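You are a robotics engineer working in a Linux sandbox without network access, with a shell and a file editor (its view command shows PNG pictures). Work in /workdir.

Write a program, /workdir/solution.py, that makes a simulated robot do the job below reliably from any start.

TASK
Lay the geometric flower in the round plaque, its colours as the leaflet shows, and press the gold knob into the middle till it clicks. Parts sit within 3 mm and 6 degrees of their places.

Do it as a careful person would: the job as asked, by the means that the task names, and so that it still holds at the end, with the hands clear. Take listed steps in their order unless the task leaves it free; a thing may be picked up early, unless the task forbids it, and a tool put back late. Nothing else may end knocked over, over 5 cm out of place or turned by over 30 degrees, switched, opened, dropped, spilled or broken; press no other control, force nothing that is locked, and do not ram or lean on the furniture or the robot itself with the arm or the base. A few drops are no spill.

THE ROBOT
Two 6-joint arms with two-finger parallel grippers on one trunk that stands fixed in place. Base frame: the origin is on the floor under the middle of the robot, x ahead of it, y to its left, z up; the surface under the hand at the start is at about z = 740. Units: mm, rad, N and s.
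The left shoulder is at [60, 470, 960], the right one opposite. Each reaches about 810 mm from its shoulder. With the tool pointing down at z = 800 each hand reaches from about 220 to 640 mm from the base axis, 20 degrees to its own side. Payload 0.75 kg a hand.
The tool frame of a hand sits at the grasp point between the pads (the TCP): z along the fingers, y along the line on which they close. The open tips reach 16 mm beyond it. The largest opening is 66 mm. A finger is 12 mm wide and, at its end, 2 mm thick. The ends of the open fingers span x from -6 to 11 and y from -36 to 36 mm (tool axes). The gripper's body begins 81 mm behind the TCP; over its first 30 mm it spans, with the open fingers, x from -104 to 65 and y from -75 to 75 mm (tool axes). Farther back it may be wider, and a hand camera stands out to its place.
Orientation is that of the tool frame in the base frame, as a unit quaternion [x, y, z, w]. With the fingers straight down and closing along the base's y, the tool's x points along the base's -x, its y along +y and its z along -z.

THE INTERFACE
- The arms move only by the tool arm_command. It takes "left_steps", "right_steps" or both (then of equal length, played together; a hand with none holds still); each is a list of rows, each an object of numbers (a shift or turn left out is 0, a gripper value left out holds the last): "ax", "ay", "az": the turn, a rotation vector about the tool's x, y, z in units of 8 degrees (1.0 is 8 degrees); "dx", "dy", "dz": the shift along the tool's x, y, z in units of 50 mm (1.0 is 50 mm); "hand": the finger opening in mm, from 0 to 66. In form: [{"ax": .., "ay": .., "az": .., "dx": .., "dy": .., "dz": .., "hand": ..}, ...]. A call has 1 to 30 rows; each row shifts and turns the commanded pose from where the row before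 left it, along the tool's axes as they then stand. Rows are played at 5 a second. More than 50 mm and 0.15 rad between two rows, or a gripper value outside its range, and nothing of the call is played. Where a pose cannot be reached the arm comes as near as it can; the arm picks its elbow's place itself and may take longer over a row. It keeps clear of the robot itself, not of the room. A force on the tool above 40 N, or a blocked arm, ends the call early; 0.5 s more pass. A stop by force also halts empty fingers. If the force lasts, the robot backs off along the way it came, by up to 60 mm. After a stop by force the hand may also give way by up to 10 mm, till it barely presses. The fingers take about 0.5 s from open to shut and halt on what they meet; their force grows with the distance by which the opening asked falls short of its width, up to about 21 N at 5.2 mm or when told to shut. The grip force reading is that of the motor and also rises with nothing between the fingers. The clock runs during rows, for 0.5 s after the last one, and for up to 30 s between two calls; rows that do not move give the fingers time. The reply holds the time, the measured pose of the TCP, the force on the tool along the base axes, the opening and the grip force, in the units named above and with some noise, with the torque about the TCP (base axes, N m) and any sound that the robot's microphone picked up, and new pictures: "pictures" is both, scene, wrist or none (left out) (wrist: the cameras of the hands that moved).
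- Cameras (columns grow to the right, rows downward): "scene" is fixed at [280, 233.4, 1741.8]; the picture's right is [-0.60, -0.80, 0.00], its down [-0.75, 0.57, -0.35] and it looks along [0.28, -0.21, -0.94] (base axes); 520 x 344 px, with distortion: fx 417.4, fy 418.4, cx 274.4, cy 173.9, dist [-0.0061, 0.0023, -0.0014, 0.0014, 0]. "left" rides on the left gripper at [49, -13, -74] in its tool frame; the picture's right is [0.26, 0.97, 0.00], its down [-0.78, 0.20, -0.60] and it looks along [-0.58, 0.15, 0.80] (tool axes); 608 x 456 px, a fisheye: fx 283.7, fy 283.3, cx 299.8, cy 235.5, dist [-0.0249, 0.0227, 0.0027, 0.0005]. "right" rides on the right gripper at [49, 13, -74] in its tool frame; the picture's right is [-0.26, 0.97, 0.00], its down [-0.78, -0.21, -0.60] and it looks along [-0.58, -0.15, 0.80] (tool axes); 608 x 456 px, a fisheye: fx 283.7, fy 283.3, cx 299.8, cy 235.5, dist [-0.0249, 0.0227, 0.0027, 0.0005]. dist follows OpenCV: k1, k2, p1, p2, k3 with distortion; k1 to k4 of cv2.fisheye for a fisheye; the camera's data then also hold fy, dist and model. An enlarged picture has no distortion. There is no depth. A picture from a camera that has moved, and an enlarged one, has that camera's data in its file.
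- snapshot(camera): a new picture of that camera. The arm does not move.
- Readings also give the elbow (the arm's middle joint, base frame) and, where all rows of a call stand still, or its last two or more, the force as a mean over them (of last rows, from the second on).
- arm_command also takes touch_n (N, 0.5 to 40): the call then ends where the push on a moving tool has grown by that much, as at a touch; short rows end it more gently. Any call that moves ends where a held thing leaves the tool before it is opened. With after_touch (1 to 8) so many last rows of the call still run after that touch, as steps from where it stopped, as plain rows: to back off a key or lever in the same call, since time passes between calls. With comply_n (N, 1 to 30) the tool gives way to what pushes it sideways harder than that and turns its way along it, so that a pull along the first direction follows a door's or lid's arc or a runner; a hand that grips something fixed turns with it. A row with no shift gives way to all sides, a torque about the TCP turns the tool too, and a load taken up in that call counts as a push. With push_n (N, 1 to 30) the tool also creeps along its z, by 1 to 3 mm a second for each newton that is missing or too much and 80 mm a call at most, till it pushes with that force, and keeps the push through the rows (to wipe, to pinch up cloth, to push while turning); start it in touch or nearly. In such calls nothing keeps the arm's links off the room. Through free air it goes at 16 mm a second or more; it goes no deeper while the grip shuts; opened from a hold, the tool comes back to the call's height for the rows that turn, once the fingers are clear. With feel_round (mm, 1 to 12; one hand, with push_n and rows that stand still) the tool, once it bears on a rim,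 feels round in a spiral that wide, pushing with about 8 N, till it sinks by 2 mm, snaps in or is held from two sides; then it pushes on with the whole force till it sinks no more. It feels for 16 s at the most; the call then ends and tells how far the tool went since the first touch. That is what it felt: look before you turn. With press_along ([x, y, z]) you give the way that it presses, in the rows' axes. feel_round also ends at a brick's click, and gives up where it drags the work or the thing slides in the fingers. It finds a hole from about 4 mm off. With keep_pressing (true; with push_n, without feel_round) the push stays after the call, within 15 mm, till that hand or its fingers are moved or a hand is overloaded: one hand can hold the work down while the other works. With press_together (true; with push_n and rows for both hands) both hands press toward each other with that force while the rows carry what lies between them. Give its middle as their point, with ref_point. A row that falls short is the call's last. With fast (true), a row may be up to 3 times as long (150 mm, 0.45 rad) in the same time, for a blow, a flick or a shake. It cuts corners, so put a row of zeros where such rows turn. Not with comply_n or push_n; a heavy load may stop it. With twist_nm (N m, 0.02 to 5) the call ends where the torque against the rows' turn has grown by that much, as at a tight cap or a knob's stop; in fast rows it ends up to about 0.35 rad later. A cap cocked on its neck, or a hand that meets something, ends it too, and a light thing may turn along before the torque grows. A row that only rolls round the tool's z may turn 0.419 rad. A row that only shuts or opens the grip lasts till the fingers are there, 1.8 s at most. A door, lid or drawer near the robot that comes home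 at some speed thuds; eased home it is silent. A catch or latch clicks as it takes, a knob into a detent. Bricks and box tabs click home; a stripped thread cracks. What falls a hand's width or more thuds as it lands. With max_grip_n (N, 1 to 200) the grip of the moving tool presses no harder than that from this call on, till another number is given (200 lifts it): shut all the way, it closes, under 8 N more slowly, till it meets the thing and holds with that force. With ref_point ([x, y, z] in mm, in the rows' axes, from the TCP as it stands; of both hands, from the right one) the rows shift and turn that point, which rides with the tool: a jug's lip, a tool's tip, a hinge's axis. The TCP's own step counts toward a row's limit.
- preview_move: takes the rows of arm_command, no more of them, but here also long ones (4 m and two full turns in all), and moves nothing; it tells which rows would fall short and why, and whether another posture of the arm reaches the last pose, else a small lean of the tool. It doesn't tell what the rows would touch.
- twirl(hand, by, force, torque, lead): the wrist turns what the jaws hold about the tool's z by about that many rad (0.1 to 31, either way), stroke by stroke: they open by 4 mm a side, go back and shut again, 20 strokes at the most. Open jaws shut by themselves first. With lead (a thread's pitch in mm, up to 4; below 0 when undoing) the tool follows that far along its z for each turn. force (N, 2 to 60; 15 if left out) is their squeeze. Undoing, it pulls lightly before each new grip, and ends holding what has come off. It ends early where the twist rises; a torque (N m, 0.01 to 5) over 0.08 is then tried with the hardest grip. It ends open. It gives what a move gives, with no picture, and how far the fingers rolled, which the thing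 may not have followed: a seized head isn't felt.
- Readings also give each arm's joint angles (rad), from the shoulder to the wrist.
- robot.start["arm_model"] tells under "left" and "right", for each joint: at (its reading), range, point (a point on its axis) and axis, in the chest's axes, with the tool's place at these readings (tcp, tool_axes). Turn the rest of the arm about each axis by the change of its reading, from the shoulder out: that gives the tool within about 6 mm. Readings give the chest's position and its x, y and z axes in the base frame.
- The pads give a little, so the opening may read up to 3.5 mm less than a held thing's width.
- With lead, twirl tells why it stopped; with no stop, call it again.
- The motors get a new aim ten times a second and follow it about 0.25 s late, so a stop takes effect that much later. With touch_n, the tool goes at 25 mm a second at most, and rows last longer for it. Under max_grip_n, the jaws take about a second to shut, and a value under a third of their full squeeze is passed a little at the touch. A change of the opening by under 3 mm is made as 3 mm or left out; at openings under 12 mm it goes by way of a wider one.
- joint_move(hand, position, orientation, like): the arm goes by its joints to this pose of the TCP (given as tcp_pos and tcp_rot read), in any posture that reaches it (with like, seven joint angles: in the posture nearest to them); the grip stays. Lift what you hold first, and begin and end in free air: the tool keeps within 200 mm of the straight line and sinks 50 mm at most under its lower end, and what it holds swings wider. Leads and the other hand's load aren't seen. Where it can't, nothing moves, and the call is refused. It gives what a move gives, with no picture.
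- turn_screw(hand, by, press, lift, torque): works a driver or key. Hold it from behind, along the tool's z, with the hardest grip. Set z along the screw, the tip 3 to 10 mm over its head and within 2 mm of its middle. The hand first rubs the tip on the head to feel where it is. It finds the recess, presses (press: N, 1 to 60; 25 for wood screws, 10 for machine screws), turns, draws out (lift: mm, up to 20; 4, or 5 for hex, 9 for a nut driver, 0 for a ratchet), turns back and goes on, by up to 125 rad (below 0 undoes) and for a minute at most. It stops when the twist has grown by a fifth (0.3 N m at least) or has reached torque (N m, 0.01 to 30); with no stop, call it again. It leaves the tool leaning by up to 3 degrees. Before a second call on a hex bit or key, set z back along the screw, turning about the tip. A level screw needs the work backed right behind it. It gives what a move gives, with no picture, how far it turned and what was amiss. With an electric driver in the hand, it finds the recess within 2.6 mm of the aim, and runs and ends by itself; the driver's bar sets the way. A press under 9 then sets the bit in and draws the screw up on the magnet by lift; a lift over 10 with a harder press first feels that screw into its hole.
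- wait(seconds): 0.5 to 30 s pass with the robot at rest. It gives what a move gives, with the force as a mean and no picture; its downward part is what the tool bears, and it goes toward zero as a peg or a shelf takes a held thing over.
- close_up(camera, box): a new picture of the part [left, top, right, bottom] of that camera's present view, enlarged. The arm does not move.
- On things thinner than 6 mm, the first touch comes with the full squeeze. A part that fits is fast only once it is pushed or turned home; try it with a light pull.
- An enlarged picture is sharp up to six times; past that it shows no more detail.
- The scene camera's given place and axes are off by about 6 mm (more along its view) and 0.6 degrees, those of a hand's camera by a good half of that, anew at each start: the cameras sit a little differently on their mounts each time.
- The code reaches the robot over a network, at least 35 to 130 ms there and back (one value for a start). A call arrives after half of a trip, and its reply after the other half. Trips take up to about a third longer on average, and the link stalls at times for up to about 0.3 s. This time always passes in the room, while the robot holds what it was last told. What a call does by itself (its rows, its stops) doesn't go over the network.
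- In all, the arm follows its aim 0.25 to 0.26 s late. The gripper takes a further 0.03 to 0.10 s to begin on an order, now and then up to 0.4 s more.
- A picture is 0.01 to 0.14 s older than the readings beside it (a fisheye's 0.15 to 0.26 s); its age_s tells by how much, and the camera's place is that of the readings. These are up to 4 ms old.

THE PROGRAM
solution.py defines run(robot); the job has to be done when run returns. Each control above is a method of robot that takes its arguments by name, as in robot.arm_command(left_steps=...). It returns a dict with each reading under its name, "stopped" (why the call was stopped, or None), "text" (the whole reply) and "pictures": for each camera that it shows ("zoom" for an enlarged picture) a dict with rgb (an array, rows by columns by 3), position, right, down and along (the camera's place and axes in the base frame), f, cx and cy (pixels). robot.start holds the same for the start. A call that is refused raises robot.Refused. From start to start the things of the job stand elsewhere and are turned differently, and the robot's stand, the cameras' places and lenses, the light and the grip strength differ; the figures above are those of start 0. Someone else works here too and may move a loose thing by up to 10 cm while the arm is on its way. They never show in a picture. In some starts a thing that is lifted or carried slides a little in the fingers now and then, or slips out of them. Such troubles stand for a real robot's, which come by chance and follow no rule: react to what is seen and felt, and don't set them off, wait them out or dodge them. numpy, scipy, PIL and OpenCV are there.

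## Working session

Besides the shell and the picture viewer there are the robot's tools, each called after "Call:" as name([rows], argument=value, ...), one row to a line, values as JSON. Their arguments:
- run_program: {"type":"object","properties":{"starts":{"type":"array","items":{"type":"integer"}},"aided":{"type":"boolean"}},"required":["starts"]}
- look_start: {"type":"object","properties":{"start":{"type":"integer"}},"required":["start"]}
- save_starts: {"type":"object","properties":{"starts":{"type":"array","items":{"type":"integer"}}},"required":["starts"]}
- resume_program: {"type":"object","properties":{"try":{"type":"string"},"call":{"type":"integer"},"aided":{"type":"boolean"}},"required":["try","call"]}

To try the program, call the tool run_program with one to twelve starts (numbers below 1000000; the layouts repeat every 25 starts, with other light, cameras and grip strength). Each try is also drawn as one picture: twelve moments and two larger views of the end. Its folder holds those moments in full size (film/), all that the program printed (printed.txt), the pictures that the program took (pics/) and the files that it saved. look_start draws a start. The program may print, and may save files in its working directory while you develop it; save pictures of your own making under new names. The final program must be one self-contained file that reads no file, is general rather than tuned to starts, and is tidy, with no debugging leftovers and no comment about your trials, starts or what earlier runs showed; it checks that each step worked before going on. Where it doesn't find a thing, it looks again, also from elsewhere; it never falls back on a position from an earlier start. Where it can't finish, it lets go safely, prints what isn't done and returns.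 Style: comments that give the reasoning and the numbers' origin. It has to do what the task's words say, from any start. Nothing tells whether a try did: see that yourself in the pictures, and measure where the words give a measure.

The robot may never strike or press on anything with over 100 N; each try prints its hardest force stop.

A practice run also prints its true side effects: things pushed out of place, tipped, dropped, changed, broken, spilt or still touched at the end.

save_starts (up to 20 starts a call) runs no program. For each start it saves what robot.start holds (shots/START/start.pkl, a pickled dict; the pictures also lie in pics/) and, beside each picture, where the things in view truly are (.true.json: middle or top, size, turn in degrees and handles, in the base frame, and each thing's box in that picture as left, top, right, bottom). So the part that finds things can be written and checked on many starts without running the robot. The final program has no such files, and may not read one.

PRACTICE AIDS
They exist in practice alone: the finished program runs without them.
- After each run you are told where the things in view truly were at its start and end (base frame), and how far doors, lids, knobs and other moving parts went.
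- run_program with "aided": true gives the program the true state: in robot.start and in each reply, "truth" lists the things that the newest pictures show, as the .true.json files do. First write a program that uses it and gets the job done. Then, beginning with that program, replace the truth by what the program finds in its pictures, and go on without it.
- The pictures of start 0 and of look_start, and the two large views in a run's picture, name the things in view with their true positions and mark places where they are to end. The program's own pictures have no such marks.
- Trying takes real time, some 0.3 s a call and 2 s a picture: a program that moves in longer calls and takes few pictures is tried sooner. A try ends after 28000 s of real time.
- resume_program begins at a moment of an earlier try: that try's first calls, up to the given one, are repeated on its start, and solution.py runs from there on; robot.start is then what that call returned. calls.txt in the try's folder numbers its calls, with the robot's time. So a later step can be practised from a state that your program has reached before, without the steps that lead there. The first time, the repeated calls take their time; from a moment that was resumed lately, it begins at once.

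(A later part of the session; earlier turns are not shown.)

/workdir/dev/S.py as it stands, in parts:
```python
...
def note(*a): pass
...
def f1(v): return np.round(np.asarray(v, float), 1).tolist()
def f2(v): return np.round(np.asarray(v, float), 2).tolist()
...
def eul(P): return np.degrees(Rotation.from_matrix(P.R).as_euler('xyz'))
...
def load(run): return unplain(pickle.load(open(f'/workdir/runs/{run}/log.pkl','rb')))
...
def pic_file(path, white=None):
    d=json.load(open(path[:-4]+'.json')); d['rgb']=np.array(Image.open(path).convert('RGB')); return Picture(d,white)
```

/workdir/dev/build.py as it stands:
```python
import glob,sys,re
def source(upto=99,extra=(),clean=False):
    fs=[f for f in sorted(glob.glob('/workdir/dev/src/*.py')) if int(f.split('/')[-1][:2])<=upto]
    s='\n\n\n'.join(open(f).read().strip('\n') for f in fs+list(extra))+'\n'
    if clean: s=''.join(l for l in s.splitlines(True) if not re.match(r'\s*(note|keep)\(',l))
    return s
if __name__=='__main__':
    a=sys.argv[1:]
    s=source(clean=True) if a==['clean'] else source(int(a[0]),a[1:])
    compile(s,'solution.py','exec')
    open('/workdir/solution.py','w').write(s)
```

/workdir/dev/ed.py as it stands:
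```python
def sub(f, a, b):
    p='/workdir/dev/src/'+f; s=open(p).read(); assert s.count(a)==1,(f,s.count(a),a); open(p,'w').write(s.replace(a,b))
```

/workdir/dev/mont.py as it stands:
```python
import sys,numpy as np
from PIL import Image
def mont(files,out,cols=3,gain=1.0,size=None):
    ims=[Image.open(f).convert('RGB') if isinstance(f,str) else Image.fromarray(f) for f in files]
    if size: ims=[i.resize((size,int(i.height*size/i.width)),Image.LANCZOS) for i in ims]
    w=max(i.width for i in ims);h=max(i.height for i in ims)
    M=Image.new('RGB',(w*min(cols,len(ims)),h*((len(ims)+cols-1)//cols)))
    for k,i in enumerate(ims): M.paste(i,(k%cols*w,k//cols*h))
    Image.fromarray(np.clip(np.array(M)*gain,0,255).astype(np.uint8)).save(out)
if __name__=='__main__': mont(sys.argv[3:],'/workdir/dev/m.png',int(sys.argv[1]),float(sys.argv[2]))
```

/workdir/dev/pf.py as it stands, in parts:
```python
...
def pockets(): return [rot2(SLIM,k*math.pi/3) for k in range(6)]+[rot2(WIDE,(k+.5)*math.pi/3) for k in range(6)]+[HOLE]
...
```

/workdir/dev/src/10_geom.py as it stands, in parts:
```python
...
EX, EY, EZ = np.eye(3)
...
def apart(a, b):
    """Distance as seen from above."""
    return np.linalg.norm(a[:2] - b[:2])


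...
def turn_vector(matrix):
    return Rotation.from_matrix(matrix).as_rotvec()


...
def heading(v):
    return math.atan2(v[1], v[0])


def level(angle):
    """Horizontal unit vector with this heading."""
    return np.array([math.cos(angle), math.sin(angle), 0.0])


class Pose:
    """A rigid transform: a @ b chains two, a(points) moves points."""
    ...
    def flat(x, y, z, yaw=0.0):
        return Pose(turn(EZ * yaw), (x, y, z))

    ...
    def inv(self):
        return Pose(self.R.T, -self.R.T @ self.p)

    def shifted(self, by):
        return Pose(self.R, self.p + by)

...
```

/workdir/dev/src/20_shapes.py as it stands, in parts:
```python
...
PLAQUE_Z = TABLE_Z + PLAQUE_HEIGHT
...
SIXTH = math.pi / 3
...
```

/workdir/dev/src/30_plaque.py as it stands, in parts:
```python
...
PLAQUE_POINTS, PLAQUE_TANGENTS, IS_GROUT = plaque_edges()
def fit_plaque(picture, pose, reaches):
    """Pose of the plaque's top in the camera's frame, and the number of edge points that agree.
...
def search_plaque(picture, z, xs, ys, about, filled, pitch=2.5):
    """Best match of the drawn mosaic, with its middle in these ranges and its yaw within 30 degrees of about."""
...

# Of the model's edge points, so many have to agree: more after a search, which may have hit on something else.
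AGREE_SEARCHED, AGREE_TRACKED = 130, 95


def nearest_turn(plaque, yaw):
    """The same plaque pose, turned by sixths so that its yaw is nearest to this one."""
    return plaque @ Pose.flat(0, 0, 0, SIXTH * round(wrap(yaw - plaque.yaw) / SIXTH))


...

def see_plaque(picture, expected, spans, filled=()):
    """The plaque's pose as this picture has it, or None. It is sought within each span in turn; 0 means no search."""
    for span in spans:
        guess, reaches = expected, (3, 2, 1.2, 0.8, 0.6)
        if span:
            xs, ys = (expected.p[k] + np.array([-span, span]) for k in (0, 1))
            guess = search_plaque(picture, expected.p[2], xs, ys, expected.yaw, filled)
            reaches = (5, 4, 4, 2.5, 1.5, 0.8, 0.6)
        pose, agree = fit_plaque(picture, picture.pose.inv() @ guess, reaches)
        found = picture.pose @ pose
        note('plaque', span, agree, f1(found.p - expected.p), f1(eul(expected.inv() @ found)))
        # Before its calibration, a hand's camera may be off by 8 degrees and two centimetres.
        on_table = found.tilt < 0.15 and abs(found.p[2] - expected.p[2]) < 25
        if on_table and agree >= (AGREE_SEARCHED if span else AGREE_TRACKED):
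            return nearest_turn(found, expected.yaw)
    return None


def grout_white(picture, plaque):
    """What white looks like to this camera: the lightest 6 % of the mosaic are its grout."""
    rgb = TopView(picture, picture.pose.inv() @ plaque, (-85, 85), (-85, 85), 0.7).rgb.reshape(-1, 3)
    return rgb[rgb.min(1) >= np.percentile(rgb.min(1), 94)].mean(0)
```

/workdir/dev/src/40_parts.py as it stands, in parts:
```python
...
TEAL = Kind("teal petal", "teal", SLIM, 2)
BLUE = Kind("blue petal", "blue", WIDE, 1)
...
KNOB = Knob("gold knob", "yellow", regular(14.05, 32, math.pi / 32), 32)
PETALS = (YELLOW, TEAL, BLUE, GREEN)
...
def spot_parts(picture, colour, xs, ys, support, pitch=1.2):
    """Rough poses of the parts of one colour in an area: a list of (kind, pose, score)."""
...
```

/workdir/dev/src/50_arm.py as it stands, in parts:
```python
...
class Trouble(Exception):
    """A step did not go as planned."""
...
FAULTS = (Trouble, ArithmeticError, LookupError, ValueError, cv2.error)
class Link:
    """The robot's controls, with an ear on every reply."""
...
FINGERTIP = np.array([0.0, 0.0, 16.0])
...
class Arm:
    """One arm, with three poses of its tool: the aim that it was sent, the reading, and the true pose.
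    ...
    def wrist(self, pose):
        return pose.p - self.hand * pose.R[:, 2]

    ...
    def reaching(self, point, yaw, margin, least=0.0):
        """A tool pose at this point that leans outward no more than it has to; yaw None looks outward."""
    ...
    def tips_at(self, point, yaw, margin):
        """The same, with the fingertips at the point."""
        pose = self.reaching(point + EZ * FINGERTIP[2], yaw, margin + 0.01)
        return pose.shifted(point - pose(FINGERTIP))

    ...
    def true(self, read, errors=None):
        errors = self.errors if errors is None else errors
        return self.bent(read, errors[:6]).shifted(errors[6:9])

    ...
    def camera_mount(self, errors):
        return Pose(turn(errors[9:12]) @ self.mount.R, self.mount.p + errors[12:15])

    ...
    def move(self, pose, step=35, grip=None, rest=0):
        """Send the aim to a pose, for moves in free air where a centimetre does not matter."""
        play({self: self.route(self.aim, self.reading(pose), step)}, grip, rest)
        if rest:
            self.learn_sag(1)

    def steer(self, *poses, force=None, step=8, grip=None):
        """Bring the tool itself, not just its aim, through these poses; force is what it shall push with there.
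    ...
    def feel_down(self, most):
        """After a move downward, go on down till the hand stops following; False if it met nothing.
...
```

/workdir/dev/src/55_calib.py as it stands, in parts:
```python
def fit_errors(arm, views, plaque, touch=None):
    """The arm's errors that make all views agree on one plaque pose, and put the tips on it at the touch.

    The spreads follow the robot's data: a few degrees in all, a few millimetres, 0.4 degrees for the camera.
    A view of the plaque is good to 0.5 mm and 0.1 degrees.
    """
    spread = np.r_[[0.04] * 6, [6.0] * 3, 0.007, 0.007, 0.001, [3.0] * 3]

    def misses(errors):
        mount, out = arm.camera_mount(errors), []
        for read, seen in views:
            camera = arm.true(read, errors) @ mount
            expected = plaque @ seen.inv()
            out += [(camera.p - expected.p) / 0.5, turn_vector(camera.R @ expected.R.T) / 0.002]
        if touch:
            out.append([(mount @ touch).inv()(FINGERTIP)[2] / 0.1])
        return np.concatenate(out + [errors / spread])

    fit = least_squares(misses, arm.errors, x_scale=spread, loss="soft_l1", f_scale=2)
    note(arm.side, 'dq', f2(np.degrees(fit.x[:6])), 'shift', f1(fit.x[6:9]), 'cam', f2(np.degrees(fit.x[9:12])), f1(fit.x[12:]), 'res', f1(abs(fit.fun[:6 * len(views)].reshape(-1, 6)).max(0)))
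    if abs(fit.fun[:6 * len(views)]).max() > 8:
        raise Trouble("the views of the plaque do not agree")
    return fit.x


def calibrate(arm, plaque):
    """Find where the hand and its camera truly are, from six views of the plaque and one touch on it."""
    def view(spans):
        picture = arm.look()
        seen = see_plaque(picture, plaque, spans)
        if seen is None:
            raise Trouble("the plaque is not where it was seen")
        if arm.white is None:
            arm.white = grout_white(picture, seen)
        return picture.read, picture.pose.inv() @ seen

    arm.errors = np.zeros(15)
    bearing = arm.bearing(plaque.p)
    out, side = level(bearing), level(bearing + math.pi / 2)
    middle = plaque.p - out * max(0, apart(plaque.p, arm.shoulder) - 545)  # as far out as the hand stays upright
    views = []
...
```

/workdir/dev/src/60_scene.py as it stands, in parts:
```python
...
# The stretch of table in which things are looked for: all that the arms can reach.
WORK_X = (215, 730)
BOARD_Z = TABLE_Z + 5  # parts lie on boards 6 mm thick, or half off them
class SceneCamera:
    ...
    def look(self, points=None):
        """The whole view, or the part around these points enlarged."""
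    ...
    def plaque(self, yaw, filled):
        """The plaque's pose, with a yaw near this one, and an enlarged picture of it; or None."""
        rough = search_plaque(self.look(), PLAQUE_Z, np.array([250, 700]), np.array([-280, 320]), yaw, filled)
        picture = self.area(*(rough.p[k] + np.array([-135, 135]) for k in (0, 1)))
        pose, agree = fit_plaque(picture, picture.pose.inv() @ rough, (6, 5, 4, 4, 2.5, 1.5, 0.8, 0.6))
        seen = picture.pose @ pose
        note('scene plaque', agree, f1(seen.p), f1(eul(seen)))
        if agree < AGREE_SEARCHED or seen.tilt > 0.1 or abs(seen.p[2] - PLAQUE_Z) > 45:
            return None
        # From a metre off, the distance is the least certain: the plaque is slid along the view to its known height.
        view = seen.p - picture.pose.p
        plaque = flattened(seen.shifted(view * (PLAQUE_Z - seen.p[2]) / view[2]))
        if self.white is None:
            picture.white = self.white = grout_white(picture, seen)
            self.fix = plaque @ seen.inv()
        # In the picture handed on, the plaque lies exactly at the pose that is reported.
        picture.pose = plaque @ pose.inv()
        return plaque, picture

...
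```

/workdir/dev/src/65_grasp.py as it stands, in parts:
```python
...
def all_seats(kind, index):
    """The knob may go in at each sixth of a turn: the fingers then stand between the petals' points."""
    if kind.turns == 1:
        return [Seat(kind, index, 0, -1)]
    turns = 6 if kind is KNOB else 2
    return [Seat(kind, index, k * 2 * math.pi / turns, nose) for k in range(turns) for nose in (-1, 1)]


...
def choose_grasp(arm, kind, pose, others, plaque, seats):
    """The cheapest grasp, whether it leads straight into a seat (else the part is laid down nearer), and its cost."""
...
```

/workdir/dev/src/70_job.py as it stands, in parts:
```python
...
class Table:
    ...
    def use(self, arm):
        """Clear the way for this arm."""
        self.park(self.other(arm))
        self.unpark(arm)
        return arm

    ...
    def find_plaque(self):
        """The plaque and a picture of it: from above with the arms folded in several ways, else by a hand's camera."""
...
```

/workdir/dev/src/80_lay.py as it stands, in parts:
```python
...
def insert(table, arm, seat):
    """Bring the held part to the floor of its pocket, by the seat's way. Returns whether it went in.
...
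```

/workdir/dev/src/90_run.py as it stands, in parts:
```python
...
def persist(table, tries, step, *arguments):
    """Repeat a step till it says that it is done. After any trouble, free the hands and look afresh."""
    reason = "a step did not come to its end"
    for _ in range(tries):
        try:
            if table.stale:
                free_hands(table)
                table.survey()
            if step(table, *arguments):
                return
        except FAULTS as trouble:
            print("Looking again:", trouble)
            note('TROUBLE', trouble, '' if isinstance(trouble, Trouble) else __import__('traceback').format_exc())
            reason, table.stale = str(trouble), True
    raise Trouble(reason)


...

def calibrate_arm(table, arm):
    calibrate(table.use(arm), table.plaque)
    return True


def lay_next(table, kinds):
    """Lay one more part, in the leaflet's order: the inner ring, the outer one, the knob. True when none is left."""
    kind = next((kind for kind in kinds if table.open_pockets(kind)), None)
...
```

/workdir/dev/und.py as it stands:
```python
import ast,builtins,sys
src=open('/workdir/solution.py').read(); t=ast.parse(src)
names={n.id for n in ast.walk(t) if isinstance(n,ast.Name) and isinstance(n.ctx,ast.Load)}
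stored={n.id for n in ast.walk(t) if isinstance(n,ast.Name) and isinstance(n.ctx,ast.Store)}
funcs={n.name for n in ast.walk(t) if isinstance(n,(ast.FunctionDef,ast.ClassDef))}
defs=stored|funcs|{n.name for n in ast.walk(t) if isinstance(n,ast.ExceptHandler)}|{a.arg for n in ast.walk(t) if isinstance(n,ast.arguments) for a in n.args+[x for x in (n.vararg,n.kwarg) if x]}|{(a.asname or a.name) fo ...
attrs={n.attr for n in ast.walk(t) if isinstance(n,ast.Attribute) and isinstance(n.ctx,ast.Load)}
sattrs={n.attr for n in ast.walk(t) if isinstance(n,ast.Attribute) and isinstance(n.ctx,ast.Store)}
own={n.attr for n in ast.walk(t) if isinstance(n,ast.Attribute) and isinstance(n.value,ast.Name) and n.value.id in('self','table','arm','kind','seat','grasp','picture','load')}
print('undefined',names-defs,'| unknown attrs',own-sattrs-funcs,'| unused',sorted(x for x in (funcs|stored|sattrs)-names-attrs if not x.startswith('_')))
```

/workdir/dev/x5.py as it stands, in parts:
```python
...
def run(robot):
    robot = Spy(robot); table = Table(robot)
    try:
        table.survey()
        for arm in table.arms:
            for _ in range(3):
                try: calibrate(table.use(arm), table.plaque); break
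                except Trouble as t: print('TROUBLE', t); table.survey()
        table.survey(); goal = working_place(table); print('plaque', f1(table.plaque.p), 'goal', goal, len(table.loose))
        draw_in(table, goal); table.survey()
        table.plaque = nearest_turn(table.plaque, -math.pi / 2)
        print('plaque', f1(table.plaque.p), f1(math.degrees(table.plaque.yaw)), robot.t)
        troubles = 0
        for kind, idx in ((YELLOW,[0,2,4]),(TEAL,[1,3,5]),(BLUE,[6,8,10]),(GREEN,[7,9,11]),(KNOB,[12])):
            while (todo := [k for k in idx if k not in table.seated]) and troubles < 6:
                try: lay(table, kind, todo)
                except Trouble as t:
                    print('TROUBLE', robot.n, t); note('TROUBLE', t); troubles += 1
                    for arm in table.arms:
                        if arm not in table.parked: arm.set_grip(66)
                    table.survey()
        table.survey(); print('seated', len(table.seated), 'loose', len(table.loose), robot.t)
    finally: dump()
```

```bash
cd /workdir; grep -nE 'PLAN|PUT|find|TROUBLE|DRAW|TEXT|ASKEW' runs/023_start2/notes.txt | cut -c1-170 | head -70
```

```text
32:58 DRAW [522.8, 111.3, 762.0] 27.1 goal [362.0, 40.0, 762.0] 27.1
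44:87 DRAW [489.4, 99.8, 762.0] 40.7 goal [362.0, 40.0, 762.0] 27.1
59:117 DRAW [361.7, 39.6, 762.0] 25.6 goal [362.0, 40.0, 762.0] 27.1
61:120 find yellow petal [473.0, 438.7, 745.6] [0.0, -0.0, 8.1] 0.92
62:120 PLAN yellow petal pocket 4 direct True lengthwise False [0.0, 0.0] cost 0.0 opening 41.0
64:123 find yellow petal [472.9, 439.1, 745.4] [-0.0, -0.0, 8.1] 0.96
81:142 DRAW [360.7, 38.8, 762.0] 25.6 goal [362.0, 40.0, 762.0] 27.1
83:144 find yellow petal [589.6, 360.2, 744.9] [-0.0, -0.0, 100.5] 0.97
84:144 PLAN yellow petal pocket 0 direct True lengthwise False [0.0, 0.0] cost 0.0 opening 41.0
86:147 find yellow petal [588.2, 361.0, 745.9] [-0.0, -0.0, 100.5] 0.8
88:147 find yellow petal [588.2, 361.0, 745.9] [-0.0, -0.0, 100.5] 0.79
90:147 find yellow petal [588.2, 361.0, 745.9] [-0.0, -0.0, 100.5] 0.8
92:147 find yellow petal [588.2, 361.0, 745.9] [-0.0, -0.0, 100.5] 0.79
109:166 DRAW [360.9, 39.6, 762.0] 25.6 goal [362.0, 40.0, 762.0] 27.1
111:168 find yellow petal [651.4, 385.7, 745.4] [-0.0, -0.0, 91.5] 0.99
112:168 PLAN yellow petal pocket 2 direct True lengthwise False [0.0, 0.14] cost 0.5 opening 41.0
114:172 find yellow petal [650.2, 385.6, 747.2] [0.0, -0.0, 91.0] 0.8
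116:172 find yellow petal [650.2, 385.6, 747.2] [0.0, -0.0, 91.0] 0.79
118:172 find yellow petal [650.2, 385.6, 747.2] [0.0, -0.0, 91.0] 0.8
120:172 find yellow petal [650.2, 385.6, 747.2] [0.0, -0.0, 91.0] 0.79
139:193 DRAW [360.3, 39.9, 762.0] 25.7 goal [362.0, 40.0, 762.0] 27.1
141:195 find teal petal [474.6, 374.7, 745.0] [-0.0, -0.0, -3.8] 0.94
142:195 PLAN teal petal pocket 5 direct True lengthwise False [0.0, 0.0] cost 0.0 opening 41.0
144:198 find teal petal [474.8, 375.1, 744.8] [-0.0, -0.0, -3.8] 0.97
162:218 DRAW [360.9, 39.0, 762.0] 25.5 goal [362.0, 40.0, 762.0] 27.1
164:220 find teal petal [475.8, 310.6, 744.4] [0.0, -0.0, 4.6] 0.9
165:220 PLAN teal petal pocket 3 direct True lengthwise False [0.0, 0.0] cost 0.0 opening 41.0
167:223 find teal petal [476.1, 311.3, 744.8] [-0.0, -0.0, 4.1] 0.97
185:243 DRAW [360.2, 39.6, 762.0] 25.7 goal [362.0, 40.0, 762.0] 27.1
187:245 find teal petal [659.4, 461.1, 744.8] [9.1, -11.3, 143.2] 0.99
189:245 find teal petal [659.4, 461.1, 744.8] [9.1, -11.3, 143.2] 0.99
191:245 find teal petal [659.4, 461.1, 744.8] [9.1, -11.3, 143.2] 0.99
193:245 find teal petal [659.4, 461.1, 744.8] [9.1, -11.3, 143.2] 0.99
194:245 PLAN teal petal pocket 1 direct True lengthwise False [0.0, 0.49] cost 0.8 opening 41.0
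196:249 find teal petal [659.4, 461.1, 744.8] [9.1, -11.3, 143.2] 0.0
198:249 find teal petal [659.4, 461.1, 744.8] [9.1, -11.3, 143.2] 0.0
199:249 TROUBLE a teal petal is not where it was seen 
206:260 DRAW [361.6, 39.6, 762.0] 25.6 goal [362.0, 40.0, 762.0] 27.1
207:275 TROUBLE no loose teal petal is in sight 
214:283 DRAW [361.6, 39.6, 762.0] 25.6 goal [362.0, 40.0, 762.0] 27.1
215:298 TROUBLE no loose teal petal is in sight 
222:306 DRAW [361.6, 39.6, 762.0] 25.6 goal [362.0, 40.0, 762.0] 27.1
223:321 TROUBLE no loose teal petal is in sight 
230:329 DRAW [361.6, 39.6, 762.0] 25.6 goal [362.0, 40.0, 762.0] 27.1
231:344 TROUBLE no loose teal petal is in sight 
238:352 DRAW [361.6, 39.6, 762.0] 25.6 goal [362.0, 40.0, 762.0] 27.1
239:367 TROUBLE no loose teal petal is in sight 
246:375 DRAW [361.6, 39.6, 762.0] 25.6 goal [362.0, 40.0, 762.0] 27.1
247:390 TROUBLE no loose teal petal is in sight 
254:398 DRAW [361.6, 39.6, 762.0] 25.6 goal [362.0, 40.0, 762.0] 27.1
255:413 TROUBLE no loose teal petal is in sight 
262:421 DRAW [361.6, 39.6, 762.0] 25.6 goal [362.0, 40.0, 762.0] 27.1
263:436 TROUBLE no loose teal petal is in sight 
270:444 DRAW [361.6, 39.6, 762.0] 25.6 goal [362.0, 40.0, 762.0] 27.1
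271:459 TROUBLE no loose teal petal is in sight 
278:467 DRAW [361.6, 39.6, 762.0] 25.6 goal [362.0, 40.0, 762.0] 27.1
279:482 TROUBLE no loose teal petal is in sight 
286:490 DRAW [361.6, 39.6, 762.0] 25.6 goal [362.0, 40.0, 762.0] 27.1
287:505 TROUBLE no loose teal petal is in sight 
294:513 DRAW [361.6, 39.6, 762.0] 25.6 goal [362.0, 40.0, 762.0] 27.1
295:528 TROUBLE no loose teal petal is in sight 
302:536 DRAW [361.6, 39.6, 762.0] 25.6 goal [362.0, 40.0, 762.0] 27.1
303:551 TROUBLE no loose teal petal is in sight 
310:559 DRAW [361.6, 39.6, 762.0] 25.6 goal [362.0, 40.0, 762.0] 27.1
311:574 TROUBLE no loose teal petal is in sight 
318:582 DRAW [361.6, 39.6, 762.0] 25.6 goal [362.0, 40.0, 762.0] 27.1
319:597 TROUBLE no loose teal petal is in sight 
326:605 DRAW [361.6, 39.6, 762.0] 25.6 goal [362.0, 40.0, 762.0] 27.1
327:620 TROUBLE no loose teal petal is in sight 
334:628 DRAW [361.6, 39.6, 762.0] 25.6 goal [362.0, 40.0, 762.0] 27.1
```

```bash
cd /workdir; ls runs/023_start2/film; grep -n "scene\|zoom" runs/023_start2/calls.txt | sed -n 1,5p; ls runs/023_start2/pics | awk -F_ '$1>=245 && $1<=290' | grep png | tr '\n' ' '
```

```text
00_0s.png
01_430s.png
02_698s.png
03_858s.png
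04_1017s.png
05_1097s.png
06_1204s.png
07_1284s.png
08_1338s.png
09_1391s.png
10_1459s.png
11_1503s.png
251_left.png 254_left.png 257_left.png 263_zoom.png 264_left.png 266_zoom.png 267_left.png 278_left.png 280_left.png 285_left.png 
```

View /workdir/runs/023_start2/film.png

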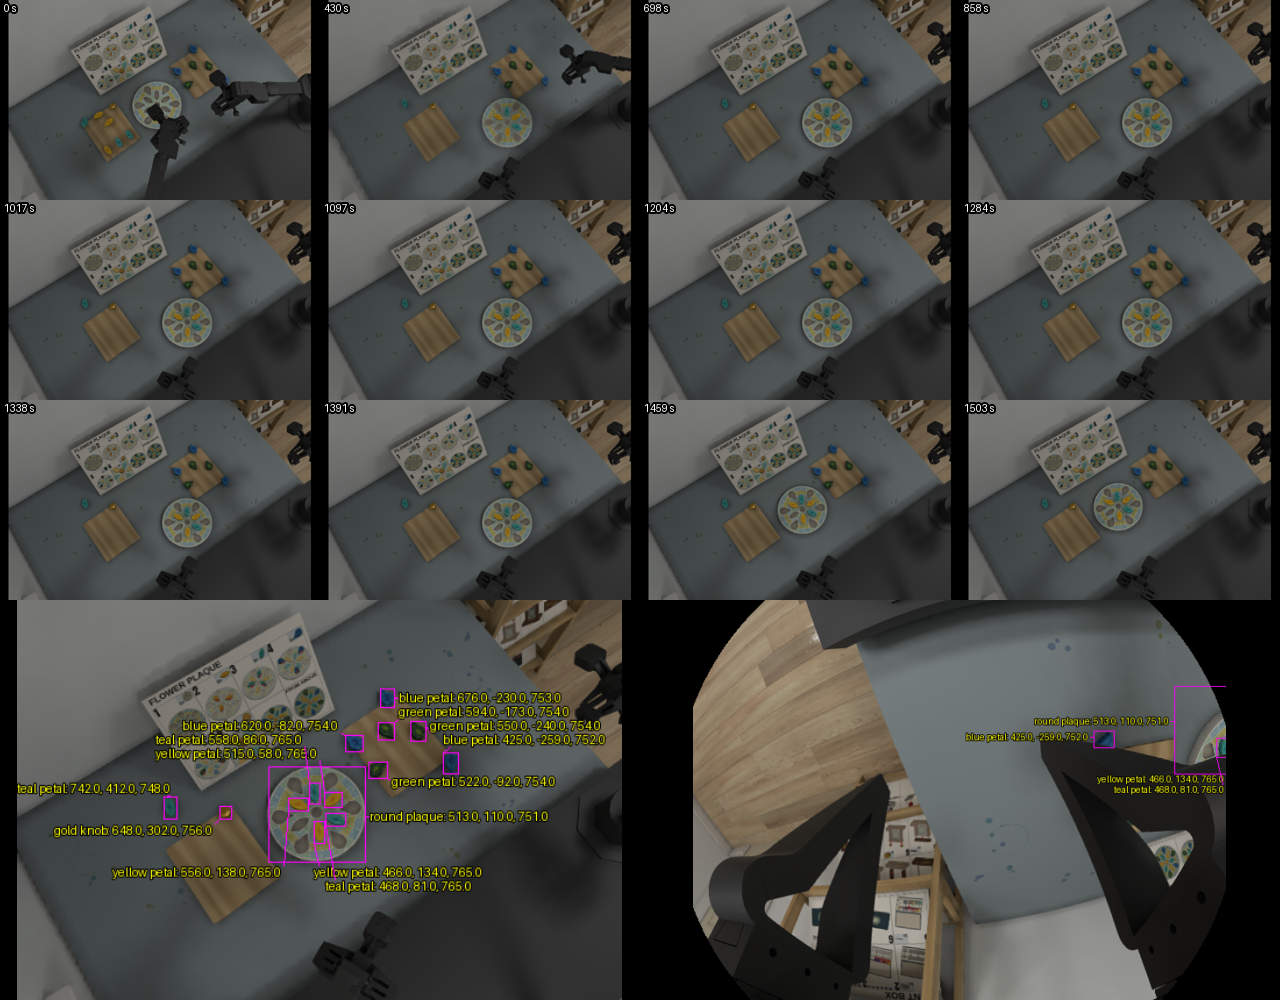

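```bash
cd /workdir/dev; cat > r1.py <<'EOF'
from S import *
class R: 
    start=pickle.load(open('/workdir/shots/2/start.pkl','rb'))
arm=Arm(Link(R),'left'); print(arm.upper,arm.fore,arm.hand,arm.shoulder)
plaque=Pose.flat(362,40,762,0.5)
for kind in (TEAL,BLUE,KNOB):
  for d in (660,680,700,720,740,760):
    out=[]
    for yaw in np.radians(np.arange(0,180,15)):
        pose=Pose.flat(60+d,460,740,yaw)
        g,direct,cost=choose_grasp(arm,kind,pose,[],plaque,all_seats(kind,{TEAL:1,BLUE:6,KNOB:12}[kind]))
        out.append('  -  ' if g is None else f"{cost:4.1f}{'L' if g.lengthwise else 'd' if direct else ' '}")
        if kind is KNOB: break
    try: v=round(math.degrees(math.pi-arm.reaching(pose.p+EZ*70,0,0.03).tilt))
    except Trouble: v=None
    print(kind.name,d,' '.join(out),'view lean',v)
EOF
python3 r1.py
cat > r2.py <<'EOF'
from S import *
import os
for d in sorted(glob.glob('/workdir/runs/02[23]_start*')):
    fs=sorted(glob.glob(d+'/pics/0[01]*_zoom.png'))[:4]
    p0=pic_file(fs[0]); 
    rough=search_plaque(p0,PLAQUE_Z,np.array([450,650]),np.array([-100,150]),0,())
    pose,ag=fit_plaque(p0,p0.pose.inv()@rough,(6,5,4,4,2.5,1.5,.8,.6)); white=grout_white(p0,p0.pose@pose)
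    out=[]
    for f,mid in zip(fs[1:],(-370,0,370)):
        p=pic_file(f,white)
        for k in PETALS:
            out+=[(kk.name,f1(q.p[:2]),f2(s)) for kk,q,s in spot_parts(p,k.colour,(690,900),(mid-230,mid+230),BOARD_Z) if q.p[0]>700]
    print(d[-11:],ag,out)
EOF
python3 r2.py
```

```text
305.79668081913513 300.038197568243 199.72375922758914 [ 59.8 470.1 960.3]
teal petal 660  0.6d  0.7d  0.8d  1.3d  2.3d  3.4d  6.6L  3.4d  2.1d  1.2d  0.8d  0.6d view lean 22
teal petal 680  0.9d  1.0d  1.3d  2.3d  3.6d  7.0L  6.9L  7.0L  3.1d  2.3d  1.2d  1.0d view lean 28
teal petal 700  1.3d  2.0d  3.1d  3.8d  7.9L  7.4L  7.3L  7.4L  7.3   3.8d  2.5d  2.0d view lean 34
teal petal 720  4.7   5.0   6.3    -     -    7.9L  7.7L  8.0L   -     -    6.3   4.9  view lean 40
teal petal 740   -     -     -     -     -     -     -     -     -     -     -     -   view lean None
teal petal 760   -     -     -     -     -     -     -     -     -     -     -     -   view lean None
blue petal 660  0.6d  0.7d  0.8d  1.3d  2.3d  3.4d  6.6L  3.4d  2.1d  1.2d  0.8d  0.6d view lean 22
blue petal 680  0.9d  1.0d  1.3d  2.1d  3.3d  6.9L  6.9L  7.0L  3.1d  2.1d  1.2d  1.0d view lean 28
blue petal 700  1.3d  1.4d  2.2d  3.1d  7.7L  7.3L  7.3L  7.4L  4.3d  3.0d  1.9d  1.4d view lean 34
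blue petal 720  1.7d  2.9d  4.3d   -     -    7.9L  7.8L   -     -     -    3.3d  1.9d view lean 40
blue petal 740   -     -     -     -     -     -     -     -     -     -     -     -   view lean None
blue petal 760   -     -     -     -     -     -     -     -     -     -     -     -   view lean None
gold knob 660  0.6d view lean 22
gold knob 680  0.9d view lean 28
gold knob 700  1.3d view lean 34
gold knob 720  1.7d view lean 40
gold knob 740   -   view lean None
gold knob 760   -   view lean None
022_start10 781 []
/022_start3 774 []
/022_start4 778 []
/022_start9 773 []
/023_start0 762 []
/023_start1 770 []
/023_start2 776 []
/023_start5 774 []
```

```bash
cd /workdir; cat runs/02[0-3]_start*/notes.txt | awk '$2=="plaque"{print $3, $4}' | python3 -c "
import sys,collections
d=collections.defaultdict(list)
for l in sys.stdin: s,a=l.split(); d[s].append(int(a))
for s,v in d.items(): print(s,len(v),sorted(v)[:45])
"; grep -h -E '^[0-9]+ (left|right) dq' runs/02[0-3]_start*/notes.txt | awk 'NR%2==0' | cut -c1-190
```

```text
30 152 [57, 86, 92, 98, 98, 102, 142, 221, 235, 241, 246, 247, 254, 267, 269, 269, 270, 271, 277, 280, 286, 300, 306, 311, 318, 318, 334, 348, 361, 364, 364, 365, 369, 375, 384, 386, 388, 395, 403, 404, 404, 405, 408, 410, 410]
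0 536 [125, 141, 144, 146, 147, 149, 150, 151, 152, 153, 155, 155, 156, 156, 156, 157, 158, 158, 159, 159, 159, 160, 160, 160, 160, 161, 161, 161, 163, 164, 166, 168, 169, 170, 170, 171, 171, 172, 173, 175, 176, 176, 176, 176, 176]
15 6 [45, 48, 51, 56, 286, 555]
31 left dq [0.24, -0.07, 0.21, 0.11, -1.27, -0.24] shift [3.0, 0.6, -0.7] cam [-0.39, -0.23, -0.0] [-3.8, 1.0, 0.1] res [0.7, 0.9, 0.7, 0.5, 0.8, 0.6]
51 right dq [0.8, -0.15, 0.67, -2.2, -1.28, 0.29] shift [8.6, 5.3, -3.7] cam [-0.28, -0.19, -0.0] [-0.5, 4.1, -1.9] res [1.0, 0.3, 1.0, 1.0, 0.6, 0.3]
31 left dq [-0.64, -0.17, 0.23, 1.48, -1.68, -2.14] shift [2.6, -7.7, -3.0] cam [0.19, 0.14, -0.0] [-1.0, -1.2, 2.3] res [0.4, 1.0, 1.9, 1.0, 0.9, 0.5]
51 right dq [-0.16, -0.32, 0.46, -0.39, 0.58, -2.26] shift [7.5, -2.1, -2.8] cam [0.18, 0.04, -0.0] [1.9, 3.4, -4.8] res [0.6, 0.5, 1.4, 0.6, 1.0, 0.4]
31 left dq [1.02, -0.23, 0.38, -1.07, -1.99, 0.99] shift [-17.0, -12.0, -2.1] cam [-0.17, -0.14, 0.0] [0.2, -3.2, 1.4] res [0.7, 1.5, 0.9, 1.0, 0.7, 0.9]
53 right dq [1.66, 0.03, 0.35, -3.71, 1.87, 1.22] shift [5.8, -5.7, -0.5] cam [-0.21, 0.38, 0.0] [-4.8, 1.0, 2.7] res [1.1, 0.9, 1.5, 1.2, 0.8, 0.6]
29 left dq [-0.13, -0.42, 0.43, 1.58, -1.49, 2.24] shift [0.4, 9.7, -10.8] cam [-0.23, 0.04, 0.0] [0.8, -1.1, -5.1] res [1.0, 0.8, 1.5, 1.0, 0.5, 1.2]
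50 right dq [0.91, -0.14, 0.11, -1.61, -3.35, 2.67] shift [-3.0, 12.9, -2.9] cam [-0.24, -0.08, 0.0] [-4.3, 1.4, 4.1] res [1.3, 0.8, 1.5, 1.2, 0.8, 0.5]
31 left dq [0.36, -0.03, 0.23, 0.1, -1.33, -0.12] shift [2.3, -0.4, -0.2] cam [-0.37, -0.2, -0.0] [-3.8, 1.2, 0.1] res [1.0, 1.0, 0.6, 0.4, 0.6, 0.4]
50 right dq [0.82, -0.2, 0.68, -2.21, -1.25, 0.32] shift [8.6, 5.3, -3.9] cam [-0.32, -0.22, -0.0] [-0.5, 4.1, -1.6] res [1.3, 0.7, 1.5, 0.5, 0.6, 0.5]
31 left dq [-0.63, -0.13, 0.06, 1.49, -1.56, -2.12] shift [2.3, -7.5, -3.5] cam [0.2, 0.14, -0.0] [-1.1, -1.2, 2.4] res [0.5, 0.6, 1.1, 0.6, 0.6, 0.4]
51 right dq [-0.25, -0.18, 0.5, -0.38, 0.42, -2.37] shift [7.0, -1.6, -1.3] cam [0.18, 0.06, -0.0] [2.0, 3.3, -4.8] res [0.6, 0.3, 0.8, 0.8, 0.8, 0.3]
31 left dq [1.11, -0.26, 0.66, -1.06, -2.23, 1.1] shift [-17.3, -12.9, -0.9] cam [-0.18, -0.12, 0.0] [0.1, -3.3, 1.5] res [0.7, 0.9, 1.1, 0.9, 1.1, 0.5]
53 right dq [1.59, -0.17, 0.58, -3.7, 1.84, 1.16] shift [6.1, -4.6, -1.3] cam [-0.21, 0.39, 0.0] [-4.7, 1.1, 2.8] res [1.2, 0.8, 1.5, 0.6, 0.8, 0.5]
32 left dq [0.63, 0.04, -0.39, -4.28, -0.76, 1.46] shift [8.1, -2.9, -0.6] cam [0.08, -0.31, 0.0] [-5.2, 2.1, 7.8] res [1.1, 0.9, 0.9, 0.6, 0.9, 0.4]
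52 right dq [-1.3, -0.59, 0.59, 1.61, -0.24, 1.39] shift [2.5, -5.0, -6.9] cam [0.29, -0.01, 0.0] [1.5, 0.1, -3.1] res [0.9, 0.6, 0.8, 0.7, 1.0, 0.5]
31 left dq [-0.15, -0.01, 0.61, 0.68, 1.8, 4.24] shift [14.4, 7.2, 0.3] cam [0.25, -0.36, 0.0] [-3.2, 0.2, 5.0] res [3.0, 1.1, 5.3, 4.0, 3.0, 1.2]
51 right dq [0.06, -0.26, -0.04, 0.68, 0.6, -0.18] shift [9.8, 7.6, -4.2] cam [0.11, -0.01, 0.0] [-1.3, -1.9, 1.4] res [1.2, 0.7, 0.9, 0.7, 1.0, 0.7]
32 left dq [0.5, -0.17, 0.09, -3.17, 0.18, -2.11] shift [3.9, 6.0, -0.2] cam [0.06, -0.01, -0.0] [-0.0, 0.8, -3.3] res [1.1, 0.6, 1.5, 0.4, 0.4, 0.4]
50 right dq [-0.12, -0.25, 0.24, -1.04, 0.63, 1.06] shift [-0.8, 6.4, -8.4] cam [-0.08, -0.24, 0.0] [-1.7, -2.9, -4.0] res [1.2, 0.8, 1.2, 0.7, 1.3, 0.5]
30 left dq [-0.01, -0.3, 0.36, -0.68, -1.62, 0.93] shift [-14.1, 7.6, -4.7] cam [-0.11, -0.14, 0.0] [-4.3, -0.4, 0.7] res [0.9, 1.4, 1.3, 1.0, 0.8, 0.5]
52 right dq [0.15, 0.17, -0.2, -0.78, -0.22, 0.97] shift [-14.7, 9.8, -0.2] cam [-0.28, 0.19, 0.0] [-4.2, -1.1, 10.7] res [1.1, 1.0, 0.7, 0.7, 0.6, 0.5]
```

```bash
cd /workdir; grep -E '^[0-9]+ plaque (30|15) ([0-9]{2}|1[0-9]{2}) ' -A1 runs/02[0-3]_start[02-9]*/notes.txt runs/02[0-3]_start10/notes.txt | cut -c1-150; head -22 runs/023_start0/notes.txt | cut -c1-200; sed -n 1,60p runs/023_start0/calls.txt | cut -c1-60 | grep -n snapshot
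```

```text
runs/020_start8/notes.txt:22 plaque 30 142 [3.2, 1.3, -1.6] [1.2, 1.4, 3.1]
runs/020_start8/notes.txt-24 plaque 30 410 [0.3, -4.0, -1.0] [1.2, 1.9, 2.9]
--
runs/023_start0/notes.txt:16 plaque 30 86 [26.1, -36.3, -7.9] [-1.2, 2.0, 2.3]
runs/023_start0/notes.txt-16 plaque 15 555 [11.6, -9.4, 15.1] [-2.9, -0.8, 4.7]
--
runs/023_start0/notes.txt:22 plaque 30 92 [18.3, -5.8, 6.3] [-3.0, -1.3, 5.9]
runs/023_start0/notes.txt-22 plaque 15 286 [2.5, -2.9, 13.7] [-1.9, -0.6, 4.6]
1 KEYS ['stopped', 'text', 'time_s', 'chest position', 'chest axes', 'pictures']
6 scene plaque 762 [562.7, 4.8, 764.5] [0.5, -0.3, -29.8]
11 leaflet 0.9 25.0 [-113.5, -245.5] [1.68, -1.22, 1.54, -1.24, 1.61, -1.22]
11 leaflet 0.9 25.0 [-113.5, -245.5] [1.92, 1.28, 1.95, 1.27, 1.96, 1.31]
14 plaque 30 557 [2.8, -4.1, 14.5] [-2.0, -0.3, 4.6]
16 plaque 30 86 [26.1, -36.3, -7.9] [-1.2, 2.0, 2.3]
16 plaque 15 555 [11.6, -9.4, 15.1] [-2.9, -0.8, 4.7]
18 plaque 30 490 [-3.1, -6.5, 13.3] [-2.2, 0.6, 4.6]
20 plaque 30 375 [-4.2, -11.0, 12.2] [-2.5, 0.7, 4.6]
22 plaque 30 92 [18.3, -5.8, 6.3] [-3.0, -1.3, 5.9]
22 plaque 15 286 [2.5, -2.9, 13.7] [-1.9, -0.6, 4.6]
24 plaque 30 286 [2.0, -6.3, 11.2] [-2.5, 0.1, 4.4]
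24 left dq [-0.12, -0.01, 0.69, 0.68, 1.72, 4.26] shift [14.3, 7.0, -1.2] cam [0.25, -0.36, 0.0] [-3.2, 0.2, 3.2] res [3.1, 0.9, 5.3, 4.0, 3.0, 1.2]
26 feel 6.2 [-2.3, 2.8, 1.1]
27 feel 4.4 [1.1, -0.3, 1.7]
28 feel 1.6 [1.5, -1.8, 6.9]
29 feel 0.1 [-6.0, 5.7, 9.5]
29 pressed [-0.7, -0.6, -2.6] [2.1, -1.1, 10.1] [-6.0, 5.7, 9.5]
30 plaque 0 270 [-0.5, -0.7, -0.6] [0.1, -0.0, -0.0]
31 left dq [-0.15, -0.01, 0.61, 0.68, 1.8, 4.24] shift [14.4, 7.2, 0.3] cam [0.25, -0.36, 0.0] [-3.2, 0.2, 5.0] res [3.0, 1.1, 5.3, 4.0, 3.0, 1.2]
35 plaque 30 490 [-7.6, -8.8, 4.2] [-0.4, -0.4, -0.1]
37 plaque 30 420 [-3.8, -6.8, 4.7] [-0.6, -0.7, -0.0]
5:5 7.7 s snapshot
7:7 8.0 s snapshot
14:14 13.6 s snapshot
16:16 18.6 s snapshot
18:18 23.7 s snapshot
20:20 28.6 s snapshot
22:22 32.6 s snapshot
24:24 36.2 s snapshot
30:30 45.4 s snapshot
35:35 54.8 s snapshot
37:37 59.8 s snapshot
39:39 64.7 s snapshot
41:41 69.7 s snapshot
43:43 73.7 s snapshot
45:45 77.2 s snapshot
50:50 84.1 s snapshot
54:54 90.1 s snapshot
56:56 90.5 s snapshot
```

```bash
cd /workdir/dev; python3 - <<'EOF'
from ed import sub
sub('60_scene.py','WORK_X = (215, 730)','WORK_X = (215, 810)')
sub('30_plaque.py','''# Of the model's edge points, so many have to agree: more after a search, which may have hit on something else.
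AGREE_SEARCHED, AGREE_TRACKED = 130, 95
''','''# Of the model's 850 edge points, up to 100 agree with the mosaic by chance. Past the fingers and a held part,
# a hand's camera shows some 150 of them.
AGREE_LEAST, AGREE_PLENTY = 115, 220
''')
s=open('src/30_plaque.py').read()
a=s.index('def see_plaque('); b=s.index('def grout_white')
s=s[:a]+'''def see_plaque(picture, expected, spans, filled=()):
    """The plaque's pose as this picture has it, or None. It is sought within each span in turn; 0 means no search."""
    best, most = None, AGREE_LEAST
    for span in spans:
        guess, reaches = expected, (3, 2, 1.2, 0.8, 0.6)
        if span:
            xs, ys = (expected.p[k] + np.array([-span, span]) for k in (0, 1))
            guess = search_plaque(picture, expected.p[2], xs, ys, expected.yaw, filled)
            reaches = (5, 4, 4, 2.5, 1.5, 0.8, 0.6)
        pose, agree = fit_plaque(picture, picture.pose.inv() @ guess, reaches)
        found = picture.pose @ pose
        note('plaque', span, agree, f1(found.p - expected.p), f1(eul(expected.inv() @ found)))
        # Before its calibration, a hand's camera may be off by over 10 degrees and by centimetres.
        if agree >= most and found.tilt < 0.25 and abs(found.p[2] - expected.p[2]) < 35:
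            best, most = nearest_turn(found, expected.yaw), agree
            if not span or agree >= AGREE_PLENTY:
                break
    return best


'''+s[b:]
open('src/30_plaque.py','w').write(s)
sub('60_scene.py','agree < AGREE_SEARCHED','agree < AGREE_PLENTY')
open('src/55_calib.py','w').write('''def fit_errors(arm, views, plaque, touch=None):
    """Set the arm's errors so that all views agree on one plaque pose, and the tips lie on it at the touch.

    The spreads follow the robot's data: a few degrees in all, a few millimetres, 0.4 degrees for the camera.
    A view of the plaque is good to 0.5 mm and 0.1 degrees; each one's largest miss is returned in these units.
    """
    spread = np.r_[[0.04] * 6, [6.0] * 3, 0.007, 0.007, 0.001, [3.0] * 3]

    def misses(errors):
        mount, out = arm.camera_mount(errors), []
        for read, seen in views:
            camera = arm.true(read, errors) @ mount
            expected = plaque @ seen.inv()
            out += [(camera.p - expected.p) / 0.5, turn_vector(camera.R @ expected.R.T) / 0.002]
        if touch:
            out.append([(mount @ touch).inv()(FINGERTIP)[2] / 0.1])
        return np.concatenate(out + [errors / spread])

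    fit = least_squares(misses, arm.errors, x_scale=spread, loss="soft_l1", f_scale=2)
    note(arm.side, 'dq', f2(np.degrees(fit.x[:6])), 'shift', f1(fit.x[6:9]), 'cam', f2(np.degrees(fit.x[9:12])), f1(fit.x[12:]), 'res', f1(abs(fit.fun[:6 * len(views)].reshape(-1, 6)).max(1)))
    arm.errors = fit.x
    return abs(fit.fun[:6 * len(views)]).reshape(-1, 6).max(1)


# Views of the plaque as (ahead, aside, height, roll, lean). The first is high, where large errors matter least.
# They differ in every joint, most of all in the roll, which tells the camera's mount from the wrist.
CALIBRATION_VIEWS = ((-30, 0, 180, 0, 0), (-40, 0, 120, 0.5, 0), (0, 60, 90, -2, 0), (20, 0, 80, 0, 0.25),
                     (0, -60, 90, 2, 0), (-70, 0, 70, 0.6, -0.1), (0, 0, 70, -0.6, 0))


def calibrate(arm, plaque):
    """Find where the hand and its camera truly are, from several views of the plaque and one touch on it."""
    arm.errors = np.zeros(15)
    bearing = arm.bearing(plaque.p)
    out, side = level(bearing), level(bearing + math.pi / 2)
    middle = plaque.p - out * max(0, apart(plaque.p, arm.shoulder) - 545)  # as far out as the hand stays upright
    views, misses = [], []
    for ahead, aside, height, roll, lean in CALIBRATION_VIEWS:
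        point = middle + ahead * out + aside * side + height * EZ
        point[0] = max(point[0], 300)
        arm.move(arm.reaching(point, bearing + roll, 0.03, lean), grip=66, rest=3)
        picture = arm.look()
        # Each view improves the errors, so that the next one needs less of a search.
        seen = see_plaque(picture, plaque, (25, 12, 0) if views else (75, 40, 20))
        if seen:
            if arm.white is None:
                arm.white = grout_white(picture, seen)
            views.append((picture.read, picture.pose.inv() @ seen))
            misses = fit_errors(arm, views, plaque)
    while len(views) > 5 and max(misses) > 4:
        del views[np.argmax(misses)]
        misses = fit_errors(arm, views, plaque)
    if len(views) < 5 or max(misses) > 8:
        raise Trouble("the views of the plaque do not agree")
    # The views leave the fingertips' height open by about 7 mm, as the camera's mount is not exact.
    # They are set down on the olive ring, which has flat tiles 30 mm wide between the pockets.
    spots = [p for p in (plaque(89 * level(k * SIXTH)) for k in range(6)) if p[0] > 300]
    spot = min(spots, key=lambda p: apart(p, arm.shoulder))
    top = arm.tips_at(spot, heading(plaque.p - spot), 0.1)
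    arm.steer(top.shifted(EZ * 35), top.shifted(EZ * 10), step=15, grip=20)
    if not arm.feel_down(28):
        raise Trouble("the fingers did not touch the plaque")
    note('pressed', f1(arm.pose.p - top.p), f1(arm.lag), f1(arm.force))
    picture = arm.look()
    seen = see_plaque(picture, plaque, (0, 10))
    if seen is None:
        raise Trouble("the plaque is not where it was seen")
    arm.move(top.shifted(EZ * 70), grip=66)
    fit_errors(arm, views, plaque, touch=picture.pose.inv() @ seen)
''')
sub('90_run.py','''def calibrate_arm(table, arm):
    calibrate(table.use(arm), table.plaque)
    return True
''','''def calibrate_arm(table, arm):
    """A plaque that was moved meanwhile would pass for an error of the arm, so it is looked for once more."""
    calibrate(table.use(arm), table.plaque)
    if apart(table.find_plaque()[0].p, table.plaque.p) > 6:
        raise Trouble("the plaque has been moved")
    return True
''')
sub('90_run.py','''    reason = "a step did not come to its end"
    for _ in range(tries):
''','''    troubles = 0
    for _ in range(tries):
''')
sub('90_run.py','''                return
        except FAULTS as trouble:
''','''                return
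            troubles = 0
        except FAULTS as trouble:
''')
sub('90_run.py','''            reason, table.stale = str(trouble), True
    raise Trouble(reason)
''','''            troubles, table.stale = troubles + 1, True
            if troubles >= min(tries, 10):  # by then each part of a kind has been tried three times
                raise
    raise Trouble("a step did not come to its end")
''')
EOF
python3 - <<'EOF'
import sys; sys.path.insert(0,'/workdir/dev')
from S import *
print(len(PLAQUE_POINTS))
EOF
cd /workdir; grep -h 'scene plaque' runs/02[0-3]*/notes.txt | awk '{print $4}' | sort -n | head -8 | tr '\n' ' '
```

```text
785
481 484 493 500 501 523 534 535 
```

```bash
cd /workdir/dev; sed -i "s/model's 850 edge/model's 785 edge/" src/30_plaque.py; python3 build.py 99 dbg.py; python3 und.py
```

```text
undefined set() | unknown attrs {'DOME', 'BALL', 'RING'} | unused ['truth']
```

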